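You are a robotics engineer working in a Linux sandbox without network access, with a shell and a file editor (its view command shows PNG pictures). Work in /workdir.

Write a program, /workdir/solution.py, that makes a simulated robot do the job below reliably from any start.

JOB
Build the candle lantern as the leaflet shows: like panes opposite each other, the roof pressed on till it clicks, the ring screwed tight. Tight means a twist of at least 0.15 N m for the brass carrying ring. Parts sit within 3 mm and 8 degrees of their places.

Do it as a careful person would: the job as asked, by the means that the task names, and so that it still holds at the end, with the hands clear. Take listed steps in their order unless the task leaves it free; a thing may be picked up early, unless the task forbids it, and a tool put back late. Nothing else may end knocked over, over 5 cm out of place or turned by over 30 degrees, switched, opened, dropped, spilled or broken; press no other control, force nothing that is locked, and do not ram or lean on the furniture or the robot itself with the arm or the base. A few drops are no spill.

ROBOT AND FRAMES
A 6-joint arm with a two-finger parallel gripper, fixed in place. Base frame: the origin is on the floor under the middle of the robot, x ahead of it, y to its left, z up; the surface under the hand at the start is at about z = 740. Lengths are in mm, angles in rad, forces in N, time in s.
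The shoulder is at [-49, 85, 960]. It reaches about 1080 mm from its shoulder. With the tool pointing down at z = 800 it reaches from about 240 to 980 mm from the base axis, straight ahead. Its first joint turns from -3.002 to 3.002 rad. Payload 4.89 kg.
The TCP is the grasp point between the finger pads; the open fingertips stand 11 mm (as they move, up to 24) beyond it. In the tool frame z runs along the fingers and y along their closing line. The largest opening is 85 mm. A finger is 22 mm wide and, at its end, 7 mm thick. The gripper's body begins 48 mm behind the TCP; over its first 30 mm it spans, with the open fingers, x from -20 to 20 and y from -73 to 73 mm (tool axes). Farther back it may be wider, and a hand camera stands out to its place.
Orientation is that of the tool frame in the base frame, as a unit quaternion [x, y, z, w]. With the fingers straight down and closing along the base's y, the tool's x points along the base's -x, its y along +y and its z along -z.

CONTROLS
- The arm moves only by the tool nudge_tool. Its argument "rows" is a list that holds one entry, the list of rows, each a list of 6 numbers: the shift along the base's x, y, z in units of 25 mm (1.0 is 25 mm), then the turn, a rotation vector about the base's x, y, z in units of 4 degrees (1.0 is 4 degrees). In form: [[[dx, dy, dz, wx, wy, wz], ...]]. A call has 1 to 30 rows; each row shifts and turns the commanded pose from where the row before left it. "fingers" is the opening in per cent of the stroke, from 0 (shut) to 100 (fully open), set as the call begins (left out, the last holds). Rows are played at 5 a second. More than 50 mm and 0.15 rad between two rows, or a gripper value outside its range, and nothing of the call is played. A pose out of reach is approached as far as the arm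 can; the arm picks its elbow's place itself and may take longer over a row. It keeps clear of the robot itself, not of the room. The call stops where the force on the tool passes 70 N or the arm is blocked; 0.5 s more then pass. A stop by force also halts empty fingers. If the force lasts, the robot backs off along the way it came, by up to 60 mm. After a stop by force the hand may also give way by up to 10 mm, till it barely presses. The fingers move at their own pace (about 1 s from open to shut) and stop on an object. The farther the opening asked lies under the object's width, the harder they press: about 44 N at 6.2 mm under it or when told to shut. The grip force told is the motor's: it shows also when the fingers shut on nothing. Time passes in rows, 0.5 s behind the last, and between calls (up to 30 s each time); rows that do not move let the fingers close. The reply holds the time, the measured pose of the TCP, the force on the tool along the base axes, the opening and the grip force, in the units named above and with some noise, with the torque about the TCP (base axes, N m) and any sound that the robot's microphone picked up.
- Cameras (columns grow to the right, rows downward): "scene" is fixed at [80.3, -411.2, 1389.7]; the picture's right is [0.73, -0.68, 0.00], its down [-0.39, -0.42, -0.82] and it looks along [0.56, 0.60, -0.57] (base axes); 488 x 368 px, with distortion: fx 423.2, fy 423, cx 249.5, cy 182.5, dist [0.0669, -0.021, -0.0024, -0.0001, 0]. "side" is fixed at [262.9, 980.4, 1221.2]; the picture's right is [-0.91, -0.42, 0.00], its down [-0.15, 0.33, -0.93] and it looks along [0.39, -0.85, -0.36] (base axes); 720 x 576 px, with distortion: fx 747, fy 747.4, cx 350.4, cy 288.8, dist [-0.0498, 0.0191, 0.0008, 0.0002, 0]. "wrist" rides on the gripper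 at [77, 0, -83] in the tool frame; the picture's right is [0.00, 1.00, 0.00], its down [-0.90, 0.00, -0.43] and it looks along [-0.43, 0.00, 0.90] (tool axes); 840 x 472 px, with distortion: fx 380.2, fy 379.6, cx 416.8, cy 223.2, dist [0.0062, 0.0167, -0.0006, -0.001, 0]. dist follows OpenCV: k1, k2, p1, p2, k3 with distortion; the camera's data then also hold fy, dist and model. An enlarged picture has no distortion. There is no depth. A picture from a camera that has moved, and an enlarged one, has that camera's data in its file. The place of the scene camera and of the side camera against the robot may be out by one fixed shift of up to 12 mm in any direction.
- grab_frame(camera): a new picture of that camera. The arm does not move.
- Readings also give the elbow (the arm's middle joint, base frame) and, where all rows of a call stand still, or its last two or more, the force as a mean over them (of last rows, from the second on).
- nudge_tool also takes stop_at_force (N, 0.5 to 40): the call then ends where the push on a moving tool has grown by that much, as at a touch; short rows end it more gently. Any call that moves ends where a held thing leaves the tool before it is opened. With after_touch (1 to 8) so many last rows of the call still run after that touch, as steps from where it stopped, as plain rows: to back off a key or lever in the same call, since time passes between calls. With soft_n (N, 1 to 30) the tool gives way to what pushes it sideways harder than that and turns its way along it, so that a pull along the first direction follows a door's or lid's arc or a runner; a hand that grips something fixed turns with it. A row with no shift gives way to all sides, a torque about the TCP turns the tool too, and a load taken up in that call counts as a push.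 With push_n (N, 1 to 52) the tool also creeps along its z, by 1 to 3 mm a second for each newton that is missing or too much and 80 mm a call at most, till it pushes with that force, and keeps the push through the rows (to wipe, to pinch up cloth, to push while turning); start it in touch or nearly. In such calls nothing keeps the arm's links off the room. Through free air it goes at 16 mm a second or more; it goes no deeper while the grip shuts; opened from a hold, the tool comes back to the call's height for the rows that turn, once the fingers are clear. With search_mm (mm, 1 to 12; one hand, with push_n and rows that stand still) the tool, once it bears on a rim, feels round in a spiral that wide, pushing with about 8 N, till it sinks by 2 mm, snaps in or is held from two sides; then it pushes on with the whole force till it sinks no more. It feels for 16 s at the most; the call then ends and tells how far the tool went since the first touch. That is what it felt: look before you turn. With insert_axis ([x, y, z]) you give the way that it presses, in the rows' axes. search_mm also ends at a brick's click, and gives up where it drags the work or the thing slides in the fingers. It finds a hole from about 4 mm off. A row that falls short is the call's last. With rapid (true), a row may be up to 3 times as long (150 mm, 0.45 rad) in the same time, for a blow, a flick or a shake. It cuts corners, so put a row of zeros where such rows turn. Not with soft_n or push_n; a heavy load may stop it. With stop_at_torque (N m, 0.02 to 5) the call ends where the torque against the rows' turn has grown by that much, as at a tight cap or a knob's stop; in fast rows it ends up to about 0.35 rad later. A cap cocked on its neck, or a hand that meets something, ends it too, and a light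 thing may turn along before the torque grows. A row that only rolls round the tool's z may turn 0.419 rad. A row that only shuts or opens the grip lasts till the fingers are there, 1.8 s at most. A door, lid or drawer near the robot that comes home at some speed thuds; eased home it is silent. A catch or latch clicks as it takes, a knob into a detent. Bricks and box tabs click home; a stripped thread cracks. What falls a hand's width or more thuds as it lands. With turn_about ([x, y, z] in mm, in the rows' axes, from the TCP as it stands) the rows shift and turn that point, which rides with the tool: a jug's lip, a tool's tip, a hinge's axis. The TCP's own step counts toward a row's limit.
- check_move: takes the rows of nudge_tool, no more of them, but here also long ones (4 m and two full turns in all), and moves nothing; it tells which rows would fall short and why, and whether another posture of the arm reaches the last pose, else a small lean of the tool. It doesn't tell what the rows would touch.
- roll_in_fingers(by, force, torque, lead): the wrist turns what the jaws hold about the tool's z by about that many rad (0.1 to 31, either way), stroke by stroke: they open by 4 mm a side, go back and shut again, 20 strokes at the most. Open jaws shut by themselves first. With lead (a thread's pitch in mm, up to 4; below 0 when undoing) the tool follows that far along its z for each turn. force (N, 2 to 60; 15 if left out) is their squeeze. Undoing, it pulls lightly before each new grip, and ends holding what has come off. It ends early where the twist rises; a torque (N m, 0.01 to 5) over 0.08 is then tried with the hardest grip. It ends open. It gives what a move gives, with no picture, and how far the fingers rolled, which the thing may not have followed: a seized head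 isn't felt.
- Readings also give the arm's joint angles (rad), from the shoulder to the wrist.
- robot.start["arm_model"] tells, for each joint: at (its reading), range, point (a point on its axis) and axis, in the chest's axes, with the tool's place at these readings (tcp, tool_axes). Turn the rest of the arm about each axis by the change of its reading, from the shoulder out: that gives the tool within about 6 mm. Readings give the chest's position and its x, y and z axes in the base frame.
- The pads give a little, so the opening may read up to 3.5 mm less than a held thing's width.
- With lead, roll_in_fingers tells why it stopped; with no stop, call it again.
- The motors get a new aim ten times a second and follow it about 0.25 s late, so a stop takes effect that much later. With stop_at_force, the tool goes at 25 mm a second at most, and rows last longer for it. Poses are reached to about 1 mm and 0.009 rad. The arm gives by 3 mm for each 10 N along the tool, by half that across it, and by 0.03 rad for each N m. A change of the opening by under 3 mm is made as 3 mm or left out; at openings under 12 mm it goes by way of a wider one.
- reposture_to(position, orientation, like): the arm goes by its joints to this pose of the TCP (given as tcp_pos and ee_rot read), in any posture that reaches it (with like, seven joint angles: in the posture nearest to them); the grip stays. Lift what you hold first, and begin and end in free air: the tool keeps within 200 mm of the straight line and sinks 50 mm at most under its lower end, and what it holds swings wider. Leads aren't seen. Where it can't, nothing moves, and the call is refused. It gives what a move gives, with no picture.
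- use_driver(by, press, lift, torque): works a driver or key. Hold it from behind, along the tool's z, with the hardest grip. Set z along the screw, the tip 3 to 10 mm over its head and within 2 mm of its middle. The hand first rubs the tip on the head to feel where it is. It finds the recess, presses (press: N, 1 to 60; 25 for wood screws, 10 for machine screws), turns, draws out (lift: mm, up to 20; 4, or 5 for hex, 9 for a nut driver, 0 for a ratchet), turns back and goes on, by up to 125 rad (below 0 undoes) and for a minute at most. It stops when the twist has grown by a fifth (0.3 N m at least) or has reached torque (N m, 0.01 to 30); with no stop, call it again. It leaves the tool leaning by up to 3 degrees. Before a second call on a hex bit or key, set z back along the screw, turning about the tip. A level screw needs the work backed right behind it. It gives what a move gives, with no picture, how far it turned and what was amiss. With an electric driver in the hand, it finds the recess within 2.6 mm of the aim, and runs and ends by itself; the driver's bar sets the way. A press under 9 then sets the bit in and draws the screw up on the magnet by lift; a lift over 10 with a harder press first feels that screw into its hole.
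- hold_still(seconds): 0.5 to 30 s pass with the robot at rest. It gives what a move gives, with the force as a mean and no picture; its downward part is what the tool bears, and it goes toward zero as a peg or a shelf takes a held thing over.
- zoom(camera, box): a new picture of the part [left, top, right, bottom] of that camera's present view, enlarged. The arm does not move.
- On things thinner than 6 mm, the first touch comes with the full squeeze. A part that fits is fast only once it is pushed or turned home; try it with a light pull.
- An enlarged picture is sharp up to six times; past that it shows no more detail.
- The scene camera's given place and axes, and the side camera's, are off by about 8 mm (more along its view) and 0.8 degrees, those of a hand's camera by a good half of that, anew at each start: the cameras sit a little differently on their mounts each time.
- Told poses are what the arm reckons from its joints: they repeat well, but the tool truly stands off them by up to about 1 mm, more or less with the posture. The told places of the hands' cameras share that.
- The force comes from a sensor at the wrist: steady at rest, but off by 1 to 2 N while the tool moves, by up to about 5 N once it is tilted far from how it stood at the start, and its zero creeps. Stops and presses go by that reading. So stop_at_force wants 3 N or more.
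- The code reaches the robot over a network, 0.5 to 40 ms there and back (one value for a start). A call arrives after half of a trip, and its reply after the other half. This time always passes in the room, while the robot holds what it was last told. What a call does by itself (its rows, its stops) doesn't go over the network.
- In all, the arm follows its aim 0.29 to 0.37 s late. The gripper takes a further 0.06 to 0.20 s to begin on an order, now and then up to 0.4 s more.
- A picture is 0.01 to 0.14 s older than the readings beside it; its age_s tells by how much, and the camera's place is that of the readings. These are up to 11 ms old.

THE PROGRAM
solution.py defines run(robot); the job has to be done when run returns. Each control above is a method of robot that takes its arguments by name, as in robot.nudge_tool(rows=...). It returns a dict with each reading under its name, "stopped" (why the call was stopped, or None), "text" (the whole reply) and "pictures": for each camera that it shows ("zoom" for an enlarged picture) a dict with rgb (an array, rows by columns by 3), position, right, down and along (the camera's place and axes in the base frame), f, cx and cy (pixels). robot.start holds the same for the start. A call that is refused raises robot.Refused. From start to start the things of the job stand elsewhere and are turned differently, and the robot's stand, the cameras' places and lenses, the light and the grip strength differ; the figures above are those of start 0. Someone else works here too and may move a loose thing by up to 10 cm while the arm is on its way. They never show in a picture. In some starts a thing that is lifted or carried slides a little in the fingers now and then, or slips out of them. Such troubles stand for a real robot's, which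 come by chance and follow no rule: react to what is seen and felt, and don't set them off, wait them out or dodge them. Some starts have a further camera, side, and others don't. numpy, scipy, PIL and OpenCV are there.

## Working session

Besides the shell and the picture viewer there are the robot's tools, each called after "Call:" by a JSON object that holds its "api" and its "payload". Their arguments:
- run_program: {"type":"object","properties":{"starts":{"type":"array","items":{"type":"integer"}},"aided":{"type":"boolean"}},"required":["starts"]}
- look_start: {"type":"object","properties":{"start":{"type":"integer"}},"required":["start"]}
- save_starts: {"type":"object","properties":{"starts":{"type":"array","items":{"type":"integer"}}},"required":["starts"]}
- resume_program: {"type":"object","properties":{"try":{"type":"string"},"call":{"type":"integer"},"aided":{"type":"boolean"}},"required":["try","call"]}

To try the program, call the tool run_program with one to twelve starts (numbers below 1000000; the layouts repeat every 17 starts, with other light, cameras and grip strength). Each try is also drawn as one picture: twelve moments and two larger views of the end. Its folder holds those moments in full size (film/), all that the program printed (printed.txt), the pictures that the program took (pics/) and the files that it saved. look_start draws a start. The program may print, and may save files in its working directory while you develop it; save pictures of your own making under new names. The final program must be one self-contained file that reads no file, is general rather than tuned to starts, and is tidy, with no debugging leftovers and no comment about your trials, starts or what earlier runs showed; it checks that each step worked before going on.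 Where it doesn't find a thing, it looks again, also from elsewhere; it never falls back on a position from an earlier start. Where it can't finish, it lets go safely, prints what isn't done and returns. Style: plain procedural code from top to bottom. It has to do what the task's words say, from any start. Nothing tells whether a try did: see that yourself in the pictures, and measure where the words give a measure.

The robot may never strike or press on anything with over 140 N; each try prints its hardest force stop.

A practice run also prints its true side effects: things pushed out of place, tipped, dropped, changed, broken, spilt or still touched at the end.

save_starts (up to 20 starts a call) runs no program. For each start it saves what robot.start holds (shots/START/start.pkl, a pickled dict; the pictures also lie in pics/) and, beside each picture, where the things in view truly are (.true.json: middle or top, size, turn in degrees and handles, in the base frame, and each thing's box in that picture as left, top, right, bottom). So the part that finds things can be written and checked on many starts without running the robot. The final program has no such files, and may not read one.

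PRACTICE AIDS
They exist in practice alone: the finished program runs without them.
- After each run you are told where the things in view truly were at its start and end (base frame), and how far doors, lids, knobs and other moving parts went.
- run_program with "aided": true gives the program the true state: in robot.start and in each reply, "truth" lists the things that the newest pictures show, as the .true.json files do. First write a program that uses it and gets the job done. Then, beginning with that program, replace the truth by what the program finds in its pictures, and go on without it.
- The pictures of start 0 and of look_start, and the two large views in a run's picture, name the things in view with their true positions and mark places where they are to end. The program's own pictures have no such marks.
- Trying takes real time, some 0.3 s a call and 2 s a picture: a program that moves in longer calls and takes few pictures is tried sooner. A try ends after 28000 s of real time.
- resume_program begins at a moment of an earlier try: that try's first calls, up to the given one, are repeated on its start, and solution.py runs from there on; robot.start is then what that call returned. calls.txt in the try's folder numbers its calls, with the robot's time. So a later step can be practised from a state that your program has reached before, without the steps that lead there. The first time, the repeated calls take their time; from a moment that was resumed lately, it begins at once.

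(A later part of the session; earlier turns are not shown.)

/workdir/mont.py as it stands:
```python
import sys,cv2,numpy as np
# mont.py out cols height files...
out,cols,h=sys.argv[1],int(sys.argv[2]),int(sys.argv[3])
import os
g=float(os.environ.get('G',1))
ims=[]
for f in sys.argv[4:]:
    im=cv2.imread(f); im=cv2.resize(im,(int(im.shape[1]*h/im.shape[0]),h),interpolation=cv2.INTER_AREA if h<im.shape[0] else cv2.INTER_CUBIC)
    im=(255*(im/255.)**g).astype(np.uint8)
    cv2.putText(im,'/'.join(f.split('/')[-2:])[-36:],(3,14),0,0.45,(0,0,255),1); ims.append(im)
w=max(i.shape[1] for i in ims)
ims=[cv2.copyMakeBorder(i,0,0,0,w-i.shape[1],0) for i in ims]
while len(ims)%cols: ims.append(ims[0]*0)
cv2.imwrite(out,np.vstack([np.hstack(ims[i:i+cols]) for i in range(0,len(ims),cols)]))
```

```bash
cd /workdir && sed -n 800,1139p final_v6.py
```

```text
    return seen if support > 0.45 and norm(seen[:2, 3] - pose[:2, 3]) < 2.5 else None


def still_there(name, pose):
    seen = seen_at(name, pose)
    if seen is None:
        raise Setback(f"the {name} is no longer where it was")
    return seen


def shut_on(name, pose, width):
    """Shuts the jaws on the part at this pose and checks their opening."""
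    in_hand = inv(tool()) @ pose
    jaws(0)
    if not 0.9 * width - 1.5 < state["reading"]["opening"] < width + 2.5:
        jaws(width + 18)
        raise Setback(f"the fingers missed the {name}")
    across = max(np.r_[in_hand[:3, :2].T, -in_hand[:3, :2].T], key=lambda axis: axis[1])
    squared = twist(np.r_[0, 0, 0, np.degrees(np.cross(across, [0, 1, 0]))]) @ in_hand
    state["held"], state["gap"] = name, state["reading"]["opening"]
    state["in hand"] = shift(y=-squared[1, 3]) @ squared


def take(name, pose, grip, width):
    """Comes down on the part from above it, looking again on the way, and grips it."""
    above = apply(pose, np.vstack(shape_of(name)))[:, 2].max() + 34
    go(at_height(grip, above), 5, stop_at_force=8)
    correction = shift(*(still_there(name, pose) - pose)[:2, 3])
    pose, grip = correction @ pose, correction @ grip
    go(shift(z=2) @ grip, 3, stop_at_force=5)
    settle(grip, (0, 0, 20))
    shut_on(name, still_there(name, pose), width)
    state["taken from"] = tool() @ state["in hand"]


def pick(name):
    """Finds the part, stands it up if it lies, and lifts it from above."""
    slot, pose = find_pane(name) if name.endswith("pane") else (None, stand_up(name))
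    width = part(name)["width"]
    pose, grip = choose_grip(name, pose, width + 18)
    jaws(width + 18)
    travel(grip)
    take(name, pose, grip, width)
    rise(grip[2, 3] + (120 if slot else 30), 8)
    if slot:
        del state["contents"]["rack"][slot]
        state["clouds"]["rack"] = cloud(shape_of("rack"))


def check_hold():
    """Looks at the part in the fingers and records how it has slid or turned in them."""
    name, expected = plain_part(state["held"]), tool() @ state["in hand"]
    view, play, pivot = look(name, expected), part(name)["play"], shift(z=part(name)["pivot"])
    slides = (0, 4, 8, 12, -4) if play[2] else (0,)
    loose = [axis for axis, angle in zip("xyz", play[3:]) if angle > 3]
    turns = [np.eye(4)] + [turn(axis, angle) for axis in loose for angle in (-14, -5, 5, 14)]
    fits = [fit([view], name, shift(z=-slide) @ expected @ pivot @ turned @ inv(pivot), play, (2, 2, 1.2, 0.8))
            for slide in slides for turned in turns]
    pose, support = max(fits, key=lambda entry: entry[1] - 0.003 * norm(entry[0][:3, 3] - expected[:3, 3]))
    if support > (0.4 if name == "edge" else 0.6):
        state["in hand"] = inv(tool()) @ pose


def check_lantern():
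    """Whether a new picture shows the lantern where it was; its pose is then brought up to date."""
    known = state["places"]["lantern"]
    view = look("lantern", known)
    pose, support = fit([view], "lantern", known, (2, 2, 0.5, 0, 0, 1), (3, 1.5, 0.8))
    if support < 0.45 or norm(pose[:2, 3] - known[:2, 3]) > 2.5:
        return False
    state["places"]["lantern"] = at_height(pose, TABLE)
    return True


def foot_height():
    return (tool() @ state["in hand"])[2, 3] - TABLE


def over_seat(seat, height):
    """The tool's pose that holds the part's foot at this height over its seat."""
    return at_height(state["places"]["lantern"] @ seat, TABLE + height) @ inv(state["in hand"])


def insert(name):
    """Lowers the held part into its place, trying a little to the side if it meets the rim; gives the seat."""
    mouth, bears, slack = (part(name)[key] for key in ("mouth", "bears", "slack"))
    for offset in ((0, 0), (0, 0), (0, 0), (1.5, 0), (-1.5, 0), (0, 1.5), (0, -1.5)):
        seat = best_seat(name, state["in hand"])[0]
        travel(over_seat(seat, mouth + 20))
        check_hold()
        go(over_seat(seat, max(mouth, 122) + 12), 5, stop_at_force=8)
        if not check_lantern():
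            find("lantern")
            continue
        aim = over_seat(seat @ shift(*offset), mouth + 4)
        touched = move(aim, 4, stop_at_force=6)
        if not touched:
            settle(aim, state["in hand"][:3, 3])
            touched = lower(min(14, mouth - bears + 9), 1.2)
        if not touched and foot_height() > bears + 20:
            touched = lower(foot_height() - bears - 14, 3, 10)
        if not touched and foot_height() > bears - 3:
            touched = lower(foot_height() - bears + 10, 1.5, 8)
        if touched and abs(foot_height() - bears) > slack:
            check_hold()
        if touched and abs(foot_height() - bears) <= slack and check_lantern():
            return seat
        rise(tool()[2, 3] + mouth + 10 - foot_height(), 5)
    raise Setback(f"the {name} does not go into its place")


def let_go():
    """Opens the jaws and draws the hand up from the part."""
    state["held"] = None
    jaws(state["reading"]["opening"] + 14)
    rise(tool()[2, 3] + 50, 10)


def press_roof():
    """Presses ever harder until the roof clicks, then eases off."""
    for force in (15, 25, 35, 45, 52, 52):
        if not state["clicked"]:
            nudge([STILL] * 8, push_n=force)
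    nudge([STILL] * 8, push_n=2)
    if not state["clicked"]:
        raise Stuck("the roof does not click")
    print("The roof has clicked home.")


# ---------------------------------------------------------------- standing up, screwing

def roomy_spot(name, girth, here, swing):
    """The nearest place and heading on the table where the hand has room for these poses."""
    boxes, points, top = hand_boxes(girth + 18), obstacles(skip=name), state["table top"]
    cells = [cell for cell in top[::3]
             if (norm(top - cell, axis=1) < 70).sum() > 34 and norm((points - cell)[:, :2], axis=1).min() > 70]
    spots = [(norm(cell - here[:3, 3]) + abs(yaw), shift(*(cell - here[:3, 3])) @ here @ turn("z", yaw))
             for cell in cells + [here[:3, 3]] for yaw in range(-180, 180, 20)]
    for way, spot in sorted(spots, key=lambda entry: entry[0]):
        lift, room, margins = (100, 22, (-6, 6)) if way else (60, 14, (0,))
        poses = [spot @ turn("z", yaw) @ pose for yaw in margins for pose in swing]
        if all(reachable(pose) and reachable(shift(z=lift) @ pose) and clearance(pose, boxes, points) > room
               for pose in poses):
            return spot
    raise Setback(f"there is no room to stand the {name} up")


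def set_down(goal, height=20):
    """Lines the tool up at this height over the goal, lowers the held part until it bears, and lets it go."""
    name, over = state["held"], shift(z=height) @ goal
    if not move(over, 4, stop_at_force=5):
        settle(over, state["in hand"][:3, 3])
        lower(height + 10, 1, 4)
    if name in state["on table"]:
        state["places"][name] = tool() @ state["in hand"]
    let_go()


def free_hand():
    """Draws the hand up and, if it holds a part, puts that back where it was taken."""
    rise(min(tool()[2, 3] + 40, TABLE + 330), 10)
    if state["held"]:
        goal = state["taken from"] @ inv(state["in hand"])
        travel(goal)
        set_down(goal, 70)


def carry_lying(name, pose, girth, here, spot):
    """Moves a lying part, whose pivot is over `here`, to the spot."""
    points = obstacles(skip=name)
    height = max(apply(pose, np.array([0, 0, part(name)["pivot"]]))[2] - TABLE - 8, 1.2)
    grips = [turn("z", yaw) @ grip_down_to(height, girth, lean)
             for lean in sorted(range(-16, 17, 2), key=abs) for yaw in (0, 180)]
    options = [(min(clearance(here @ grip, hand_boxes(girth + 14), points), 8), grip) for grip in grips
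               if reachable(shift(z=30) @ here @ grip) and reachable(shift(z=30) @ spot @ grip)]
    room, grip = max(options, key=lambda option: option[0], default=(LEAST_ROOM, None))
    if room <= LEAST_ROOM:
        raise Setback(f"the {name} is out of reach")
    jaws(girth + 14)
    travel(here @ grip)
    take(name, pose, here @ grip, girth)
    rise(tool()[2, 3] + 30, 8)
    travel(spot @ grip)
    set_down(spot @ grip)


def tip_up(name, pose):
    """Tips a lying part to its next rest toward upright, or first moves it to where there is room for that."""
    tilt, low, girth, spin = min(part(name)["rests"], key=lambda rest: abs(rest.tilt - tilt_of(pose)))
    new_tilt, high, _, _ = min(rest for rest in part(name)["rests"] if rest.tilt > tilt - 112)
    here = at_height(upright(pose @ shift(z=part(name)["pivot"]) @ turn("z", -spin)), TABLE)
    last = max((new_tilt - tilt) / 2, -45 if high > 15 else -28)
    # A low pivot is taken with a corner of the pads, which keeps their other corner off the table.
    corner, depth = (7.5, 3.5) if low < 15 else (-7.5, 3.5) if high < 15 else (0, 8)
    swing = [shift(z=height) @ turn("y", lean) @ DOWN @ shift(corner, 0, depth - fingertip(girth))
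             for height, lean in ((low, last + tilt - new_tilt), (high, 25), (high, 0), (high, -25), (high, last))]
    spot = roomy_spot(name, girth, here, swing)
    if not np.allclose(spot, here):
        carry_lying(name, pose, girth, here, spot)
        return
    grip, over, release = here @ swing[0], shift(z=70) @ here @ swing[2], here @ swing[-1]
    jaws(girth + 12)
    travel(over)
    go(over, 25)
    go(shift(z=70) @ grip)
    try:
        take(name, pose, grip, girth)
        go(at_height(grip, max(grip[2, 3], release[2, 3]) + 25), 8)
        go(shift(z=25) @ release)
        set_down(release)
    finally:
        if not state["held"]:
            rise(over[2, 3], 10)
            go(over)


def stand_up(name):
    """Finds the part and tips it up until it stands on its foot; gives its pose."""
    for _ in range(5):
        pose = find(name)
        take_note([look()], 0.8)
        if tilt_of(pose) < 20:
            return pose
        tip_up(name, pose)
    raise Setback(f"the {name} does not stay upright")


def half_turn(pressing):
    """Turns the held ring by half a turn, in small steps once the twist rises; tells whether it came tight."""
    end = roll(tool()) + 180
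    axis = (tool() @ state["in hand"] - tool())[:3, 3].tolist()
    for _ in range(60):
        rest, felt = end - roll(tool()), abs(state["reading"]["moment"][2])
        if felt > TIGHT:
            print(f"The ring is tight at {felt:.2f} N m.")
            return True
        if felt > 0.1:
            nudge([[0, 0, 0, 0, 0, -3 / 4], STILL, STILL], turn_about=axis)
        elif rest > 3:
            count = min(30, int(rest / 6) + 1)
            lead, press = (0, {"push_n": 4}) if pressing else (rest / 360, {})
            row = np.array([0, 0, -lead / 25, 0, 0, -rest / 4]) / count
            nudge([row] * count, turn_about=axis, stop_at_torque=0.1, **press)
        else:
            break
    return False


def screw_ring():
    """Screws the ring down the stud, with a new grip after each half turn, until it is tight."""
    ring = upright(tool() @ state["in hand"])
    for stroke in range(18):
        if half_turn(pressing=stroke < 2):
            return
        state["held"] = None
        jaws(part("ring")["width"] + 12.5)
        ring = shift(z=-0.5) @ ring
        go(ring @ top_grip("ring"))
        settle(ring @ top_grip("ring"))
        shut_on("ring", ring, part("ring")["width"])
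    raise Stuck("the ring does not come tight")


# ---------------------------------------------------------------- the job

def place(name):
    """Puts the held part in its place, makes it fast, lets go and checks that it stays; gives its seat."""
    if name == "roof":
        state["clicked"] = False
    seat = insert(name)
    try:
        if name == "ring":
            screw_ring()
            seat = at_height(upright(inv(state["places"]["lantern"]) @ tool() @ state["in hand"]), seat[2, 3])
        if name in ("roof", "ring") and not state["clicked"]:
            press_roof()
    finally:
        let_go()
    if seen_at(name, state["places"]["lantern"] @ seat) is None:
        raise Setback(f"the {name} is not in its place")
    return seat


def mount(name):
    """Brings one part from where it is into its place on the lantern."""
    pick(name)
    state["contents"]["lantern"][name] = place(name)
    state["places"].pop(name, None)
    state["on table"].discard(name)
    state["clouds"]["lantern"] = cloud(shape_of("lantern"))


def persist(step, name):
    """Does a step with a part, beginning anew with an empty hand after each setback."""
    for attempt in range(8):
        try:
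            if attempt:
                free_hand()
                find("lantern")
            step(name)
            return
        except Setback as setback:
            print(f"Setback: {setback}.")
    raise Stuck(f"too many setbacks with the {name}")


def give_up():
    """Leaves the hand empty, open and high over the table."""
    try:
        free_hand()
        rise(TABLE + 330)
        jaws(85)
    except (Setback, state["robot"].Refused) as reason:
        print(f"The hand could not be drawn clear: {reason}.")


def run(robot):
    shoulder = np.add(robot.start["chest position"], robot.start["arm_model"]["point"][0])
    panes = {f"{slot} pane": shift(0, slot, 8) for slot in RACK_SLOTS}
    state.clear()
    state.update({"robot": robot, "reading": robot.start, "shoulder": shoulder, "clicked": False, "held": None,
                  "eye": np.eye(4), "eye error": 5, "places": {}, "contents": {"lantern": {}, "rack": panes},
                  "on table": set(PARTS) - {"pane", "edge"}})
    state["clouds"] = {name: cloud(shape_of(name)) for name in PARTS}
    to_do = ["cup", "candle", "first amber pane", "second amber pane", "first green pane", "second green pane",
             "roof", "cowl", "ring"]
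    try:
        survey()
        calibrate()
        while to_do:
            if to_do[0] == "roof":
                # Once the roof is on, the arm cannot reach low behind the lantern.
                persist(stand_up, "ring")
            persist(mount, to_do[0])
            to_do.pop(0)
            find("lantern")
        print("The lantern is built.")
    except (Setback, Stuck, robot.Refused) as reason:
        print(f"Stopped: {reason}. Not fitted: {', '.join(to_do) or 'nothing'}.")
        give_up()
```

```bash
cd /workdir && sed -n 300,402p runs/029_start68/calls.txt | awk '{printf "%s:%s:%s  ", $1,$2,substr($4,1,5)} END{print ""}'; ls runs/029_start68/pics | grep png | tr '\n' ' ' | tail -c 1500; ls runs/029_start68/film
```

```text
300:470.0:nudge  301:472.0:nudge  302:473.6:nudge  303:476.9:nudge  304:477.9:nudge  305:482.9:nudge  306:482.9:zoom  307:483.3:grab_  308:487.4:nudge  309:487.4:zoom  310:487.6:grab_  311:489.7:nudge  312:491.5:nudge  313:493.4:nudge  314:493.4:zoom  315:497.9:nudge  316:498.9:nudge  317:499.9:nudge  318:500.9:nudge  319:501.9:nudge  320:503.0:nudge  321:503.0:zoom  322:504.6:nudge  323:506.3:nudge  324:508.1:nudge  325:510.3:nudge  326:510.4:zoom  327:512.4:nudge  328:512.4:zoom  329:513.7:nudge  330:514.7:nudge  331:515.7:nudge  332:516.8:nudge  333:517.8:nudge  334:518.8:nudge  335:519.8:nudge  336:520.9:nudge  337:523.8:nudge  338:523.8:zoom  339:526.1:nudge  340:528.3:nudge  341:530.5:nudge  342:532.8:nudge  343:535.0:nudge  344:537.0:nudge  345:537.1:zoom  346:538.2:nudge  347:539.8:nudge  348:539.8:zoom  349:542.8:nudge  350:542.8:zoom  351:542.9:grab_  352:544.6:nudge  353:546.0:nudge  354:550.5:nudge  355:550.5:zoom  356:553.0:nudge  357:554.0:nudge  358:554.0:zoom  359:556.3:nudge  360:557.9:nudge  361:560.4:nudge  362:563.2:nudge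  363:563.2:zoom  364:565.0:nudge  365:565.0:zoom  366:566.3:nudge  367:567.3:nudge  368:568.3:nudge  369:569.3:nudge  370:570.4:nudge  371:573.6:nudge  372:576.5:nudge  373:576.5:zoom  374:577.3:nudge  375:579.4:nudge  376:579.4:zoom  377:581.3:nudge  378:582.9:nudge  379:582.9:zoom  380:585.9:nudge  381:585.9:zoom  382:587.8:nudge  383:587.8:grab_  384:591.7:nudge  385:591.7:grab_  386:598.0:nudge  387:598.0:grab_  388:602.6:nudge  389:602.6:zoom  390:606.1:nudge  391:606.1:grab_  392:609.7:nudge  393:609.7:zoom  394:612.4:nudge  395:612.4:grab_  396:614.8:nudge  397:614.8:grab_  398:616.9:nudge  399:616.9:grab_  400:619.9:nudge  401:619.9:grab_  402:622.7:nudge  
om.png 113_zoom.png 124_zoom.png 127_zoom.png 131_zoom.png 133_zoom.png 134_wrist.png 135_zoom.png 139_zoom.png 145_zoom.png 151_zoom.png 153_zoom.png 163_zoom.png 167_zoom.png 170_zoom.png 172_zoom.png 173_wrist.png 174_zoom.png 179_zoom.png 184_zoom.png 190_zoom.png 192_zoom.png 200_zoom.png 203_zoom.png 205_zoom.png 207_zoom.png 208_wrist.png 209_zoom.png 214_zoom.png 219_zoom.png 225_zoom.png 227_zoom.png 239_zoom.png 242_zoom.png 245_zoom.png 247_zoom.png 248_wrist.png 249_zoom.png 253_zoom.png 257_zoom.png 263_zoom.png 265_zoom.png 277_zoom.png 280_zoom.png 282_zoom.png 284_zoom.png 285_wrist.png 290_zoom.png 299_zoom.png 318_zoom.png 319_wrist.png 325_zoom.png 331_zoom.png 346_zoom.png 347_wrist.png 349_zoom.png 350_wrist.png 354_zoom.png 362_zoom.png 367_zoom.png 369_zoom.png 379_zoom.png 387_zoom.png 390_zoom.png 392_zoom.png 393_wrist.png 397_zoom.png 401_zoom.png 406_zoom.png 408_zoom.png 416_zoom.png 419_zoom.png 422_zoom.png 425_zoom.png 427_wrist.png 429_wrist.png 431_wrist.png 433_zoom.png 435_wrist.png 437_zoom.png 439_wrist.png 441_wrist.png 444_wrist.png 446_wrist.png 448_wrist.png 450_zoom.png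 452_wrist.png 454_zoom.png 456_wrist.png 458_wrist.png 460_zoom.png 463_wrist.png 465_wrist.png 467_wrist.png 469_wrist.png 471_zoom.png 474_wrist.png 476_wrist.png 478_zoom.png 480_wrist.png 482_zoom.png 485_wrist.png 487_zoom.png 489_wrist.png 491_zoom.png 493_wrist.png 495_zoom.png 497_wrist.png 499_wrist.png 501_wrist.png 503_wrist.png 505_wrist.png 507_wrist.png 00_0s.png
01_24s.png
02_61s.png
03_104s.png
04_134s.png
05_170s.png
06_215s.png
07_271s.png
08_337s.png
09_472s.png
10_586s.png
11_722s.png
```

```bash
cd /workdir && cat > solution.py <<'EOF'
def run(robot):
    print(robot.start["text"])
    for t in robot.start.get("truth", []) or []:
        print(t)
EOF
rm -f v/a.png; python3 mont.py v/a.png 3 300 runs/029_start68/pics/{387,390,392,406,408,416,419,422,425}_zoom.png
```

```text
(no output)
```

View /workdir/v/a.png

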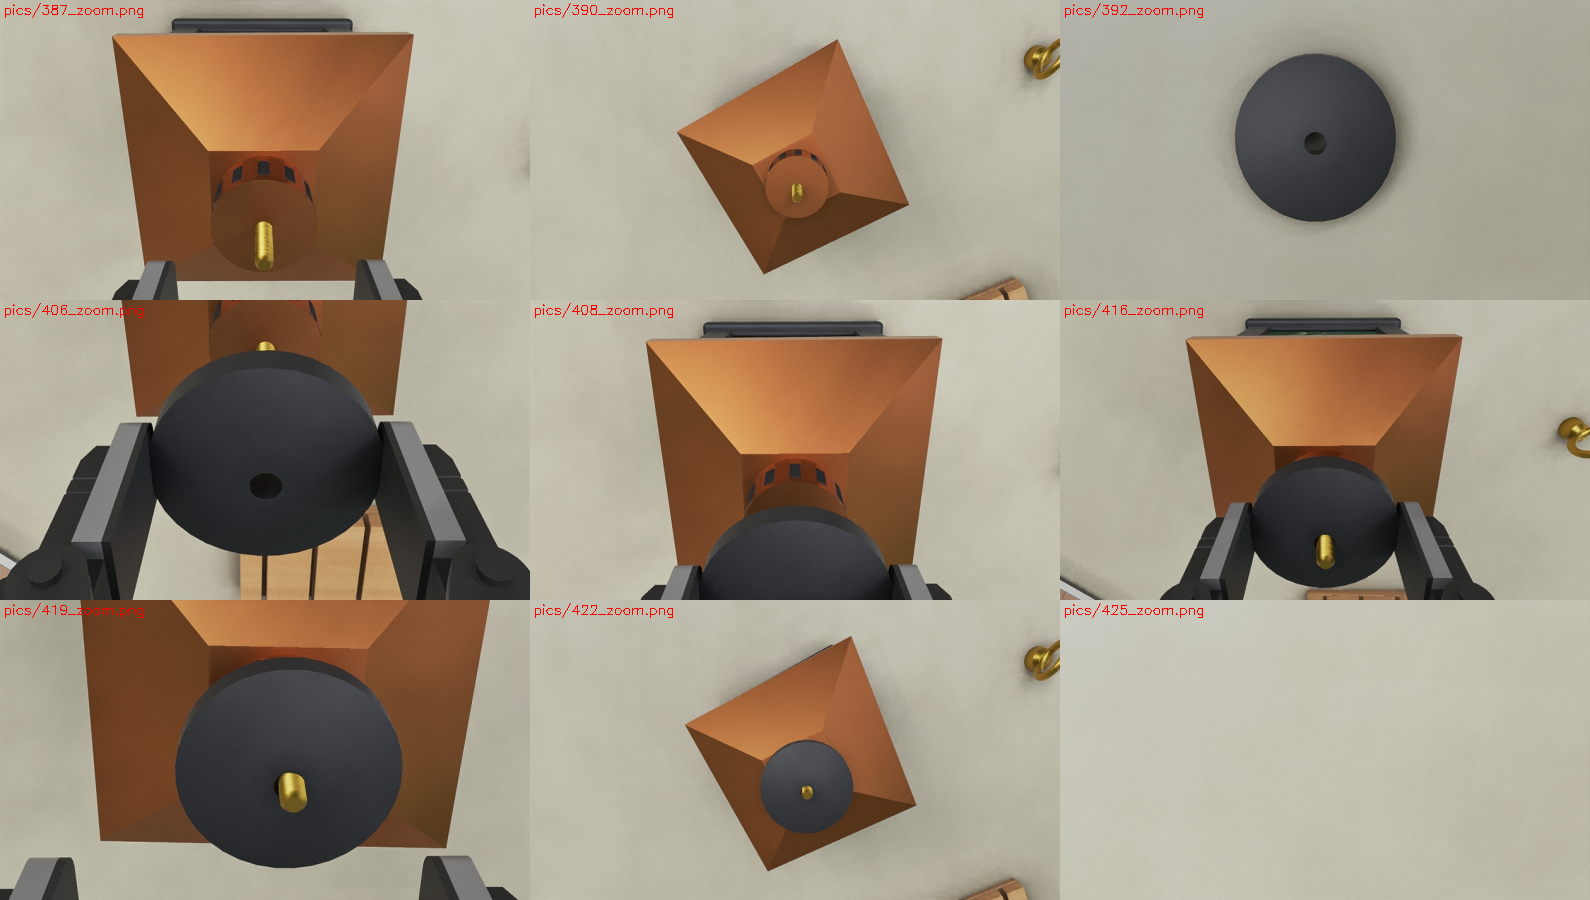

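Call:
{"api": "resume_program", "payload": {"try": "029_start68", "call": 374}}

```text
start 68: the program ran to its end; ended at 577 s after 0 calls; force stops 1, the hardest at 70 N; side effects: lantern cowl is still touched; picture: runs/031_start68/film.png
truly, at the start (base frame, mm): cast lantern frame middle [567.0, 228.0, 801.0], turned -142.0 degrees; brass candle cup middle [800.0, -142.0, 760.0], turned 91.0 degrees; beeswax candle middle [688.0, -37.0, 768.0], turned 25.0 degrees; amber glass pane middle [789.0, 403.0, 800.0], turned 37.0 degrees; green glass pane middle [740.0, 467.0, 800.0], turned 37.0 degrees; amber glass pane middle [765.0, 435.0, 800.0], turned 37.0 degrees; green glass pane middle [716.0, 499.0, 800.0], turned 37.0 degrees; chimney cowl middle [535.0, -133.0, 747.0], turned -63.0 degrees; copper lantern roof middle [783.0, 116.0, 780.0], turned 27.0 degrees; brass carrying ring middle [798.0, 300.0, 747.0], turned -21.0 degrees
truly, at the end (base frame, mm): cast lantern frame middle [563.0, 233.0, 801.0], turned -142.0 degrees; brass candle cup middle [563.0, 233.0, 774.0], turned 145.0 degrees; beeswax candle middle [564.0, 233.0, 806.0], turned 72.0 degrees; amber glass pane middle [534.0, 270.0, 806.0], turned 38.0 degrees; green glass pane middle [526.0, 205.0, 806.0], turned -53.0 degrees; amber glass pane middle [592.0, 196.0, 806.0], turned 38.0 degrees; green glass pane middle [601.0, 262.0, 806.0], turned -52.0 degrees; chimney cowl middle [564.0, 231.0, 918.0], turned -31.0 degrees; copper lantern roof middle [563.0, 232.0, 894.0], turned 38.0 degrees; brass carrying ring middle [460.0, 421.0, 764.0], turned -17.0 degrees; slotted pane rack middle [752.0, 451.0, 752.0], turned 37.0 degrees
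time: 577.3
tcp_pos: [568.6, 225.3, 935.2]
ee_rot: [-0.326, 0.945, -0.006, 0.009]
ft_force: [-1.6, 1.4, -0.9]
mean force: [1.88, -1.46, 2.37]
moment: [-0.04, -0.13, -0.01]
opening: 68.8
grip_force: 1.4
joint angles: [0.178, 0.232, 0.0, 1.869, 2.121, 1.58, -0.487]
elbow: [155.1, 24.1, 1373.9]
joints allow a turn about the tool's z of: [3.491, -2.443]
chest position: [0.1, 0.1, 959.9]
chest axes: [[1.0, 0.0, -0.0001], [0.0, 1.0, 0.0], [0.0001, 0.0, 1.0]]
heard: pop
stops so far: 1, the hardest at 70 N
stopped in row 1: the force on the tool passed its limit at 70 N (the readings are from after the stop); the commanded pose is now the measured one
```

Call:
{"api": "resume_program", "payload": {"try": "029_start68", "call": 372}}

```text
start 68: the program ran to its end; ended at 576 s after 0 calls; force stops 0; side effects: lantern cowl is still touched; picture: runs/032_start68/film.png
truly, at the start (base frame, mm): cast lantern frame middle [567.0, 228.0, 801.0], turned -142.0 degrees; brass candle cup middle [800.0, -142.0, 760.0], turned 91.0 degrees; beeswax candle middle [688.0, -37.0, 768.0], turned 25.0 degrees; amber glass pane middle [789.0, 403.0, 800.0], turned 37.0 degrees; green glass pane middle [740.0, 467.0, 800.0], turned 37.0 degrees; amber glass pane middle [765.0, 435.0, 800.0], turned 37.0 degrees; green glass pane middle [716.0, 499.0, 800.0], turned 37.0 degrees; chimney cowl middle [535.0, -133.0, 747.0], turned -63.0 degrees; copper lantern roof middle [783.0, 116.0, 780.0], turned 27.0 degrees; brass carrying ring middle [798.0, 300.0, 747.0], turned -21.0 degrees
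truly, at the end (base frame, mm): cast lantern frame middle [567.0, 228.0, 801.0], turned -142.0 degrees; brass candle cup middle [567.0, 228.0, 774.0], turned 143.0 degrees; beeswax candle middle [567.0, 228.0, 806.0], turned 81.0 degrees; amber glass pane middle [538.0, 265.0, 806.0], turned 38.0 degrees; green glass pane middle [529.0, 199.0, 806.0], turned -52.0 degrees; amber glass pane middle [595.0, 191.0, 806.0], turned 38.0 degrees; green glass pane middle [604.0, 257.0, 806.0], turned -52.0 degrees; chimney cowl middle [567.0, 227.0, 919.0], turned 5.0 degrees; copper lantern roof middle [567.0, 228.0, 894.0], turned 38.0 degrees; brass carrying ring middle [460.0, 421.0, 764.0], turned -17.0 degrees; slotted pane rack middle [752.0, 451.0, 752.0], turned 37.0 degrees
time: 576.5
tcp_pos: [566.1, 226.9, 934.4]
ee_rot: [-0.326, 0.945, -0.001, 0.003]
ft_force: [-0.2, 0.7, 0.4]
moment: [-0.08, -0.07, 0.0]
opening: 54.0
grip_force: 44.2
joint angles: [0.178, 0.234, 0.0, 1.866, 2.105, 1.573, -0.487]
elbow: [156.1, 23.9, 1373.3]
joints allow a turn about the tool's z of: [3.491, -2.443]
chest position: [0.0, 0.1, 959.9]
chest axes: [[1.0, 0.0, 0.0], [0.0, 1.0, 0.0], [0.0, 0.0, 1.0]]
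stopped in row 12: the force on the tool changed by as much as was asked; the commanded pose now lies on the row's line, as far along as the tool got
```

Call:
{"api": "resume_program", "payload": {"try": "029_start68", "call": 371}}

```text
start 68: the program ran to its end; ended at 574 s after 0 calls; force stops 0; side effects: lantern cowl is still touched; picture: runs/033_start68/film.png
truly, at the start (base frame, mm): cast lantern frame middle [567.0, 228.0, 801.0], turned -142.0 degrees; brass candle cup middle [800.0, -142.0, 760.0], turned 91.0 degrees; beeswax candle middle [688.0, -37.0, 768.0], turned 25.0 degrees; amber glass pane middle [789.0, 403.0, 800.0], turned 37.0 degrees; green glass pane middle [740.0, 467.0, 800.0], turned 37.0 degrees; amber glass pane middle [765.0, 435.0, 800.0], turned 37.0 degrees; green glass pane middle [716.0, 499.0, 800.0], turned 37.0 degrees; chimney cowl middle [535.0, -133.0, 747.0], turned -63.0 degrees; copper lantern roof middle [783.0, 116.0, 780.0], turned 27.0 degrees; brass carrying ring middle [798.0, 300.0, 747.0], turned -21.0 degrees
truly, at the end (base frame, mm): cast lantern frame middle [567.0, 228.0, 801.0], turned -142.0 degrees; brass candle cup middle [567.0, 228.0, 774.0], turned 143.0 degrees; beeswax candle middle [567.0, 228.0, 806.0], turned 81.0 degrees; amber glass pane middle [538.0, 265.0, 806.0], turned 38.0 degrees; green glass pane middle [529.0, 199.0, 806.0], turned -52.0 degrees; amber glass pane middle [595.0, 191.0, 806.0], turned 38.0 degrees; green glass pane middle [604.0, 257.0, 806.0], turned -52.0 degrees; chimney cowl middle [566.0, 227.0, 930.0], turned 5.0 degrees; copper lantern roof middle [567.0, 228.0, 894.0], turned 38.0 degrees; brass carrying ring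 middle [460.0, 421.0, 764.0], turned -17.0 degrees; slotted pane rack middle [752.0, 451.0, 752.0], turned 37.0 degrees
time: 573.6
tcp_pos: [565.9, 226.9, 945.9]
ee_rot: [-0.326, 0.945, 0.0, 0.003]
ft_force: [-0.1, 0.7, -0.3]
moment: [-0.09, -0.02, 0.0]
opening: 54.0
grip_force: 44.2
joint angles: [0.178, 0.22, 0.0, 1.85, 2.073, 1.569, -0.487]
elbow: [150.1, 22.9, 1375.3]
joints allow a turn about the tool's z of: [3.491, -2.443]
chest position: [0.0, 0.1, 959.9]
chest axes: [[1.0, 0.0, 0.0], [0.0, 1.0, 0.0], [0.0, 0.0, 1.0]]
```

```bash
cd /workdir && cat > solution.py <<'EOF'
import numpy as np
STILL = [0.0] * 6
def run(robot):
    rng = np.random.default_rng(1)
    home = np.array(robot.start["tcp_pos"])
    last = [robot.start]
    def n(tag, k, rows, **o):
        r = robot.nudge_tool(rows=[np.array(rows, float).tolist()], **o)
        last[0] = r
        heard = [l for l in r["text"].splitlines() if l.startswith("heard")]
        if heard or (r["stopped"] and "limit" in r["text"]):
            print(k, tag, heard, r["stopped"], r["tcp_pos"], r["opening"])
        return r
    for k in range(250):
        d = home + [*rng.uniform(-0.3, 0.3, 2), 4] - np.array(last[0]["tcp_pos"])
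        n("lift", k, [np.r_[d / 25, 0, 0, 0], STILL])
        n("lower", k, [[0, 0, -1.5 / 25, 0, 0, 0]] * 8, stop_at_force=8)
        n("open", k, [STILL] * 2, fingers=80)
        r = n("shut", k, [STILL] * 2, fingers=0)
        if r["opening"] < 50:
            print("lost", k); break
    print(last[0]["text"])
EOF
```

```text
(no output)
```

Call:
{"api": "resume_program", "payload": {"try": "029_start68", "call": 372}}

```text
start 68: the program ran to its end; ended at 679 s after 72 calls; force stops 0; side effects: lantern roof is still touched; lantern cowl is still touched; picture: runs/034_start68/film.png
truly, at the start (base frame, mm): cast lantern frame middle [567.0, 228.0, 801.0], turned -142.0 degrees; brass candle cup middle [800.0, -142.0, 760.0], turned 91.0 degrees; beeswax candle middle [688.0, -37.0, 768.0], turned 25.0 degrees; amber glass pane middle [789.0, 403.0, 800.0], turned 37.0 degrees; green glass pane middle [740.0, 467.0, 800.0], turned 37.0 degrees; amber glass pane middle [765.0, 435.0, 800.0], turned 37.0 degrees; green glass pane middle [716.0, 499.0, 800.0], turned 37.0 degrees; chimney cowl middle [535.0, -133.0, 747.0], turned -63.0 degrees; copper lantern roof middle [783.0, 116.0, 780.0], turned 27.0 degrees; brass carrying ring middle [798.0, 300.0, 747.0], turned -21.0 degrees
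truly, at the end (base frame, mm): cast lantern frame middle [567.0, 228.0, 801.0], turned -142.0 degrees; amber glass pane middle [538.0, 265.0, 806.0], turned 38.0 degrees; green glass pane middle [529.0, 199.0, 806.0], turned -52.0 degrees; amber glass pane middle [595.0, 191.0, 806.0], turned 38.0 degrees; green glass pane middle [604.0, 257.0, 806.0], turned -52.0 degrees; chimney cowl middle [567.0, 227.0, 919.0], turned 3.0 degrees; copper lantern roof middle [567.0, 228.0, 894.0], turned 38.0 degrees; brass carrying ring middle [460.0, 421.0, 764.0], turned -17.0 degrees; slotted pane rack middle [752.0, 451.0, 752.0], turned 37.0 degrees
lost 17
time: 678.7
tcp_pos: [566.7, 227.4, 948.7]
ee_rot: [-0.331, 0.944, 0.003, 0.008]
ft_force: [-8.0, 1.1, 22.8]
mean force: [-1.52, -0.51, 6.49]
moment: [-0.02, 0.15, -0.02]
opening: 21.6
grip_force: 6.6
joint angles: [0.175, 0.215, 0.0, 1.852, 2.08, 1.562, -0.499]
elbow: [148.0, 23.0, 1375.0]
joints allow a turn about the tool's z of: [3.491, -2.443]
chest position: [-0.2, 0.0, 959.9]
chest axes: [[1.0, 0.0, 0.0002], [0.0, 1.0, 0.0001], [-0.0002, -0.0001, 1.0]]
stopped in row 1: the held thing left the tool; the commanded pose is now the measured one
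```

```bash
cd /workdir && cat > solution.py <<'EOF'
import numpy as np
from scipy.spatial.transform import Rotation as R
STILL = [0.0] * 6
def run(robot):
    rng = np.random.default_rng(1)
    home = np.array(robot.start["tcp_pos"]); rot = R.from_quat(robot.start["ee_rot"])
    last = [robot.start]
    def n(tag, k, rows, **o):
        r = robot.nudge_tool(rows=[np.array(rows, float).tolist()], **o)
        last[0] = r
        heard = [l for l in r["text"].splitlines() if l.startswith("heard")]
        if heard or (r["stopped"] and "limit" in r["text"]) or k < 2:
            print(k, tag, heard, str(r["stopped"])[:40], r["tcp_pos"], r["opening"], r["ft_force"])
        return r
    def to(tag, k, p):
        d = p - np.array(last[0]["tcp_pos"])
        w = (rot * R.from_quat(last[0]["ee_rot"]).inv()).as_rotvec(degrees=True)
        n(tag, k, [np.r_[d / 25, w / 4], STILL])
    for k in range(200):
        to("lift", k, home + [*rng.uniform(-0.3, 0.3, 2), 5])
        n("lower", k, [[0, 0, -1.5 / 25, 0, 0, 0]] * 10, stop_at_force=8)
        n("open", k, [STILL] * 2, fingers=80)
        to("home", k, home)
        r = n("shut", k, [STILL] * 2, fingers=0)
        if r["opening"] < 50:
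            print("lost", k); break
    print(last[0]["tcp_pos"])
EOF
```

```text
(no output)
```

Call:
{"api": "resume_program", "payload": {"try": "029_start68", "call": 372}}

```text
start 68: the program ran to its end; ended at 2011 s after 1000 calls; force stops 0; side effects: lantern cowl is still touched; picture: runs/035_start68/film.png
truly, at the start (base frame, mm): cast lantern frame middle [567.0, 228.0, 801.0], turned -142.0 degrees; brass candle cup middle [800.0, -142.0, 760.0], turned 91.0 degrees; beeswax candle middle [688.0, -37.0, 768.0], turned 25.0 degrees; amber glass pane middle [789.0, 403.0, 800.0], turned 37.0 degrees; green glass pane middle [740.0, 467.0, 800.0], turned 37.0 degrees; amber glass pane middle [765.0, 435.0, 800.0], turned 37.0 degrees; green glass pane middle [716.0, 499.0, 800.0], turned 37.0 degrees; chimney cowl middle [535.0, -133.0, 747.0], turned -63.0 degrees; copper lantern roof middle [783.0, 116.0, 780.0], turned 27.0 degrees; brass carrying ring middle [798.0, 300.0, 747.0], turned -21.0 degrees
truly, at the end (base frame, mm): cast lantern frame middle [567.0, 228.0, 801.0], turned -142.0 degrees; amber glass pane middle [538.0, 265.0, 806.0], turned 38.0 degrees; green glass pane middle [529.0, 199.0, 806.0], turned -52.0 degrees; amber glass pane middle [595.0, 191.0, 806.0], turned 38.0 degrees; green glass pane middle [604.0, 257.0, 806.0], turned -52.0 degrees; chimney cowl middle [567.0, 227.0, 919.0], turned -6.0 degrees; copper lantern roof middle [567.0, 228.0, 894.0], turned 38.0 degrees; brass carrying ring middle [460.0, 421.0, 764.0], turned -17.0 degrees; slotted pane rack middle [752.0, 451.0, 752.0], turned 37.0 degrees
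0 lift [] None [566.2, 227.2, 939.3] 54.0 [-0.7, 0.6, -1.1]
0 lower [] stopped in row 7: the force on the tool  [565.8, 226.8, 934.4] 54.0 [-0.4, 0.8, 0.2]
0 open [] None [565.8, 226.8, 934.4] 68.4 [-0.5, 0.6, -0.1]
0 home [] None [565.8, 226.8, 934.5] 68.4 [-0.6, 0.9, -0.6]
0 shut [] None [566.6, 226.9, 934.7] 54.0 [-0.8, 0.9, -0.4]
1 lift [] None [565.9, 227.1, 938.5] 54.0 [1.0, 1.9, -1.4]
1 lower [] stopped in row 7: the force on the tool  [565.8, 227.3, 934.9] 54.0 [-0.4, 0.3, 0.3]
1 open [] None [565.8, 227.3, 934.9] 68.4 [-0.6, 0.1, -0.3]
1 home [] None [566.1, 227.3, 933.7] 68.4 [-0.6, 0.3, -0.5]
1 shut [] None [566.1, 227.3, 933.9] 54.0 [-0.6, 0.2, 0.0]
[565.8, 226.1, 934.3]
```

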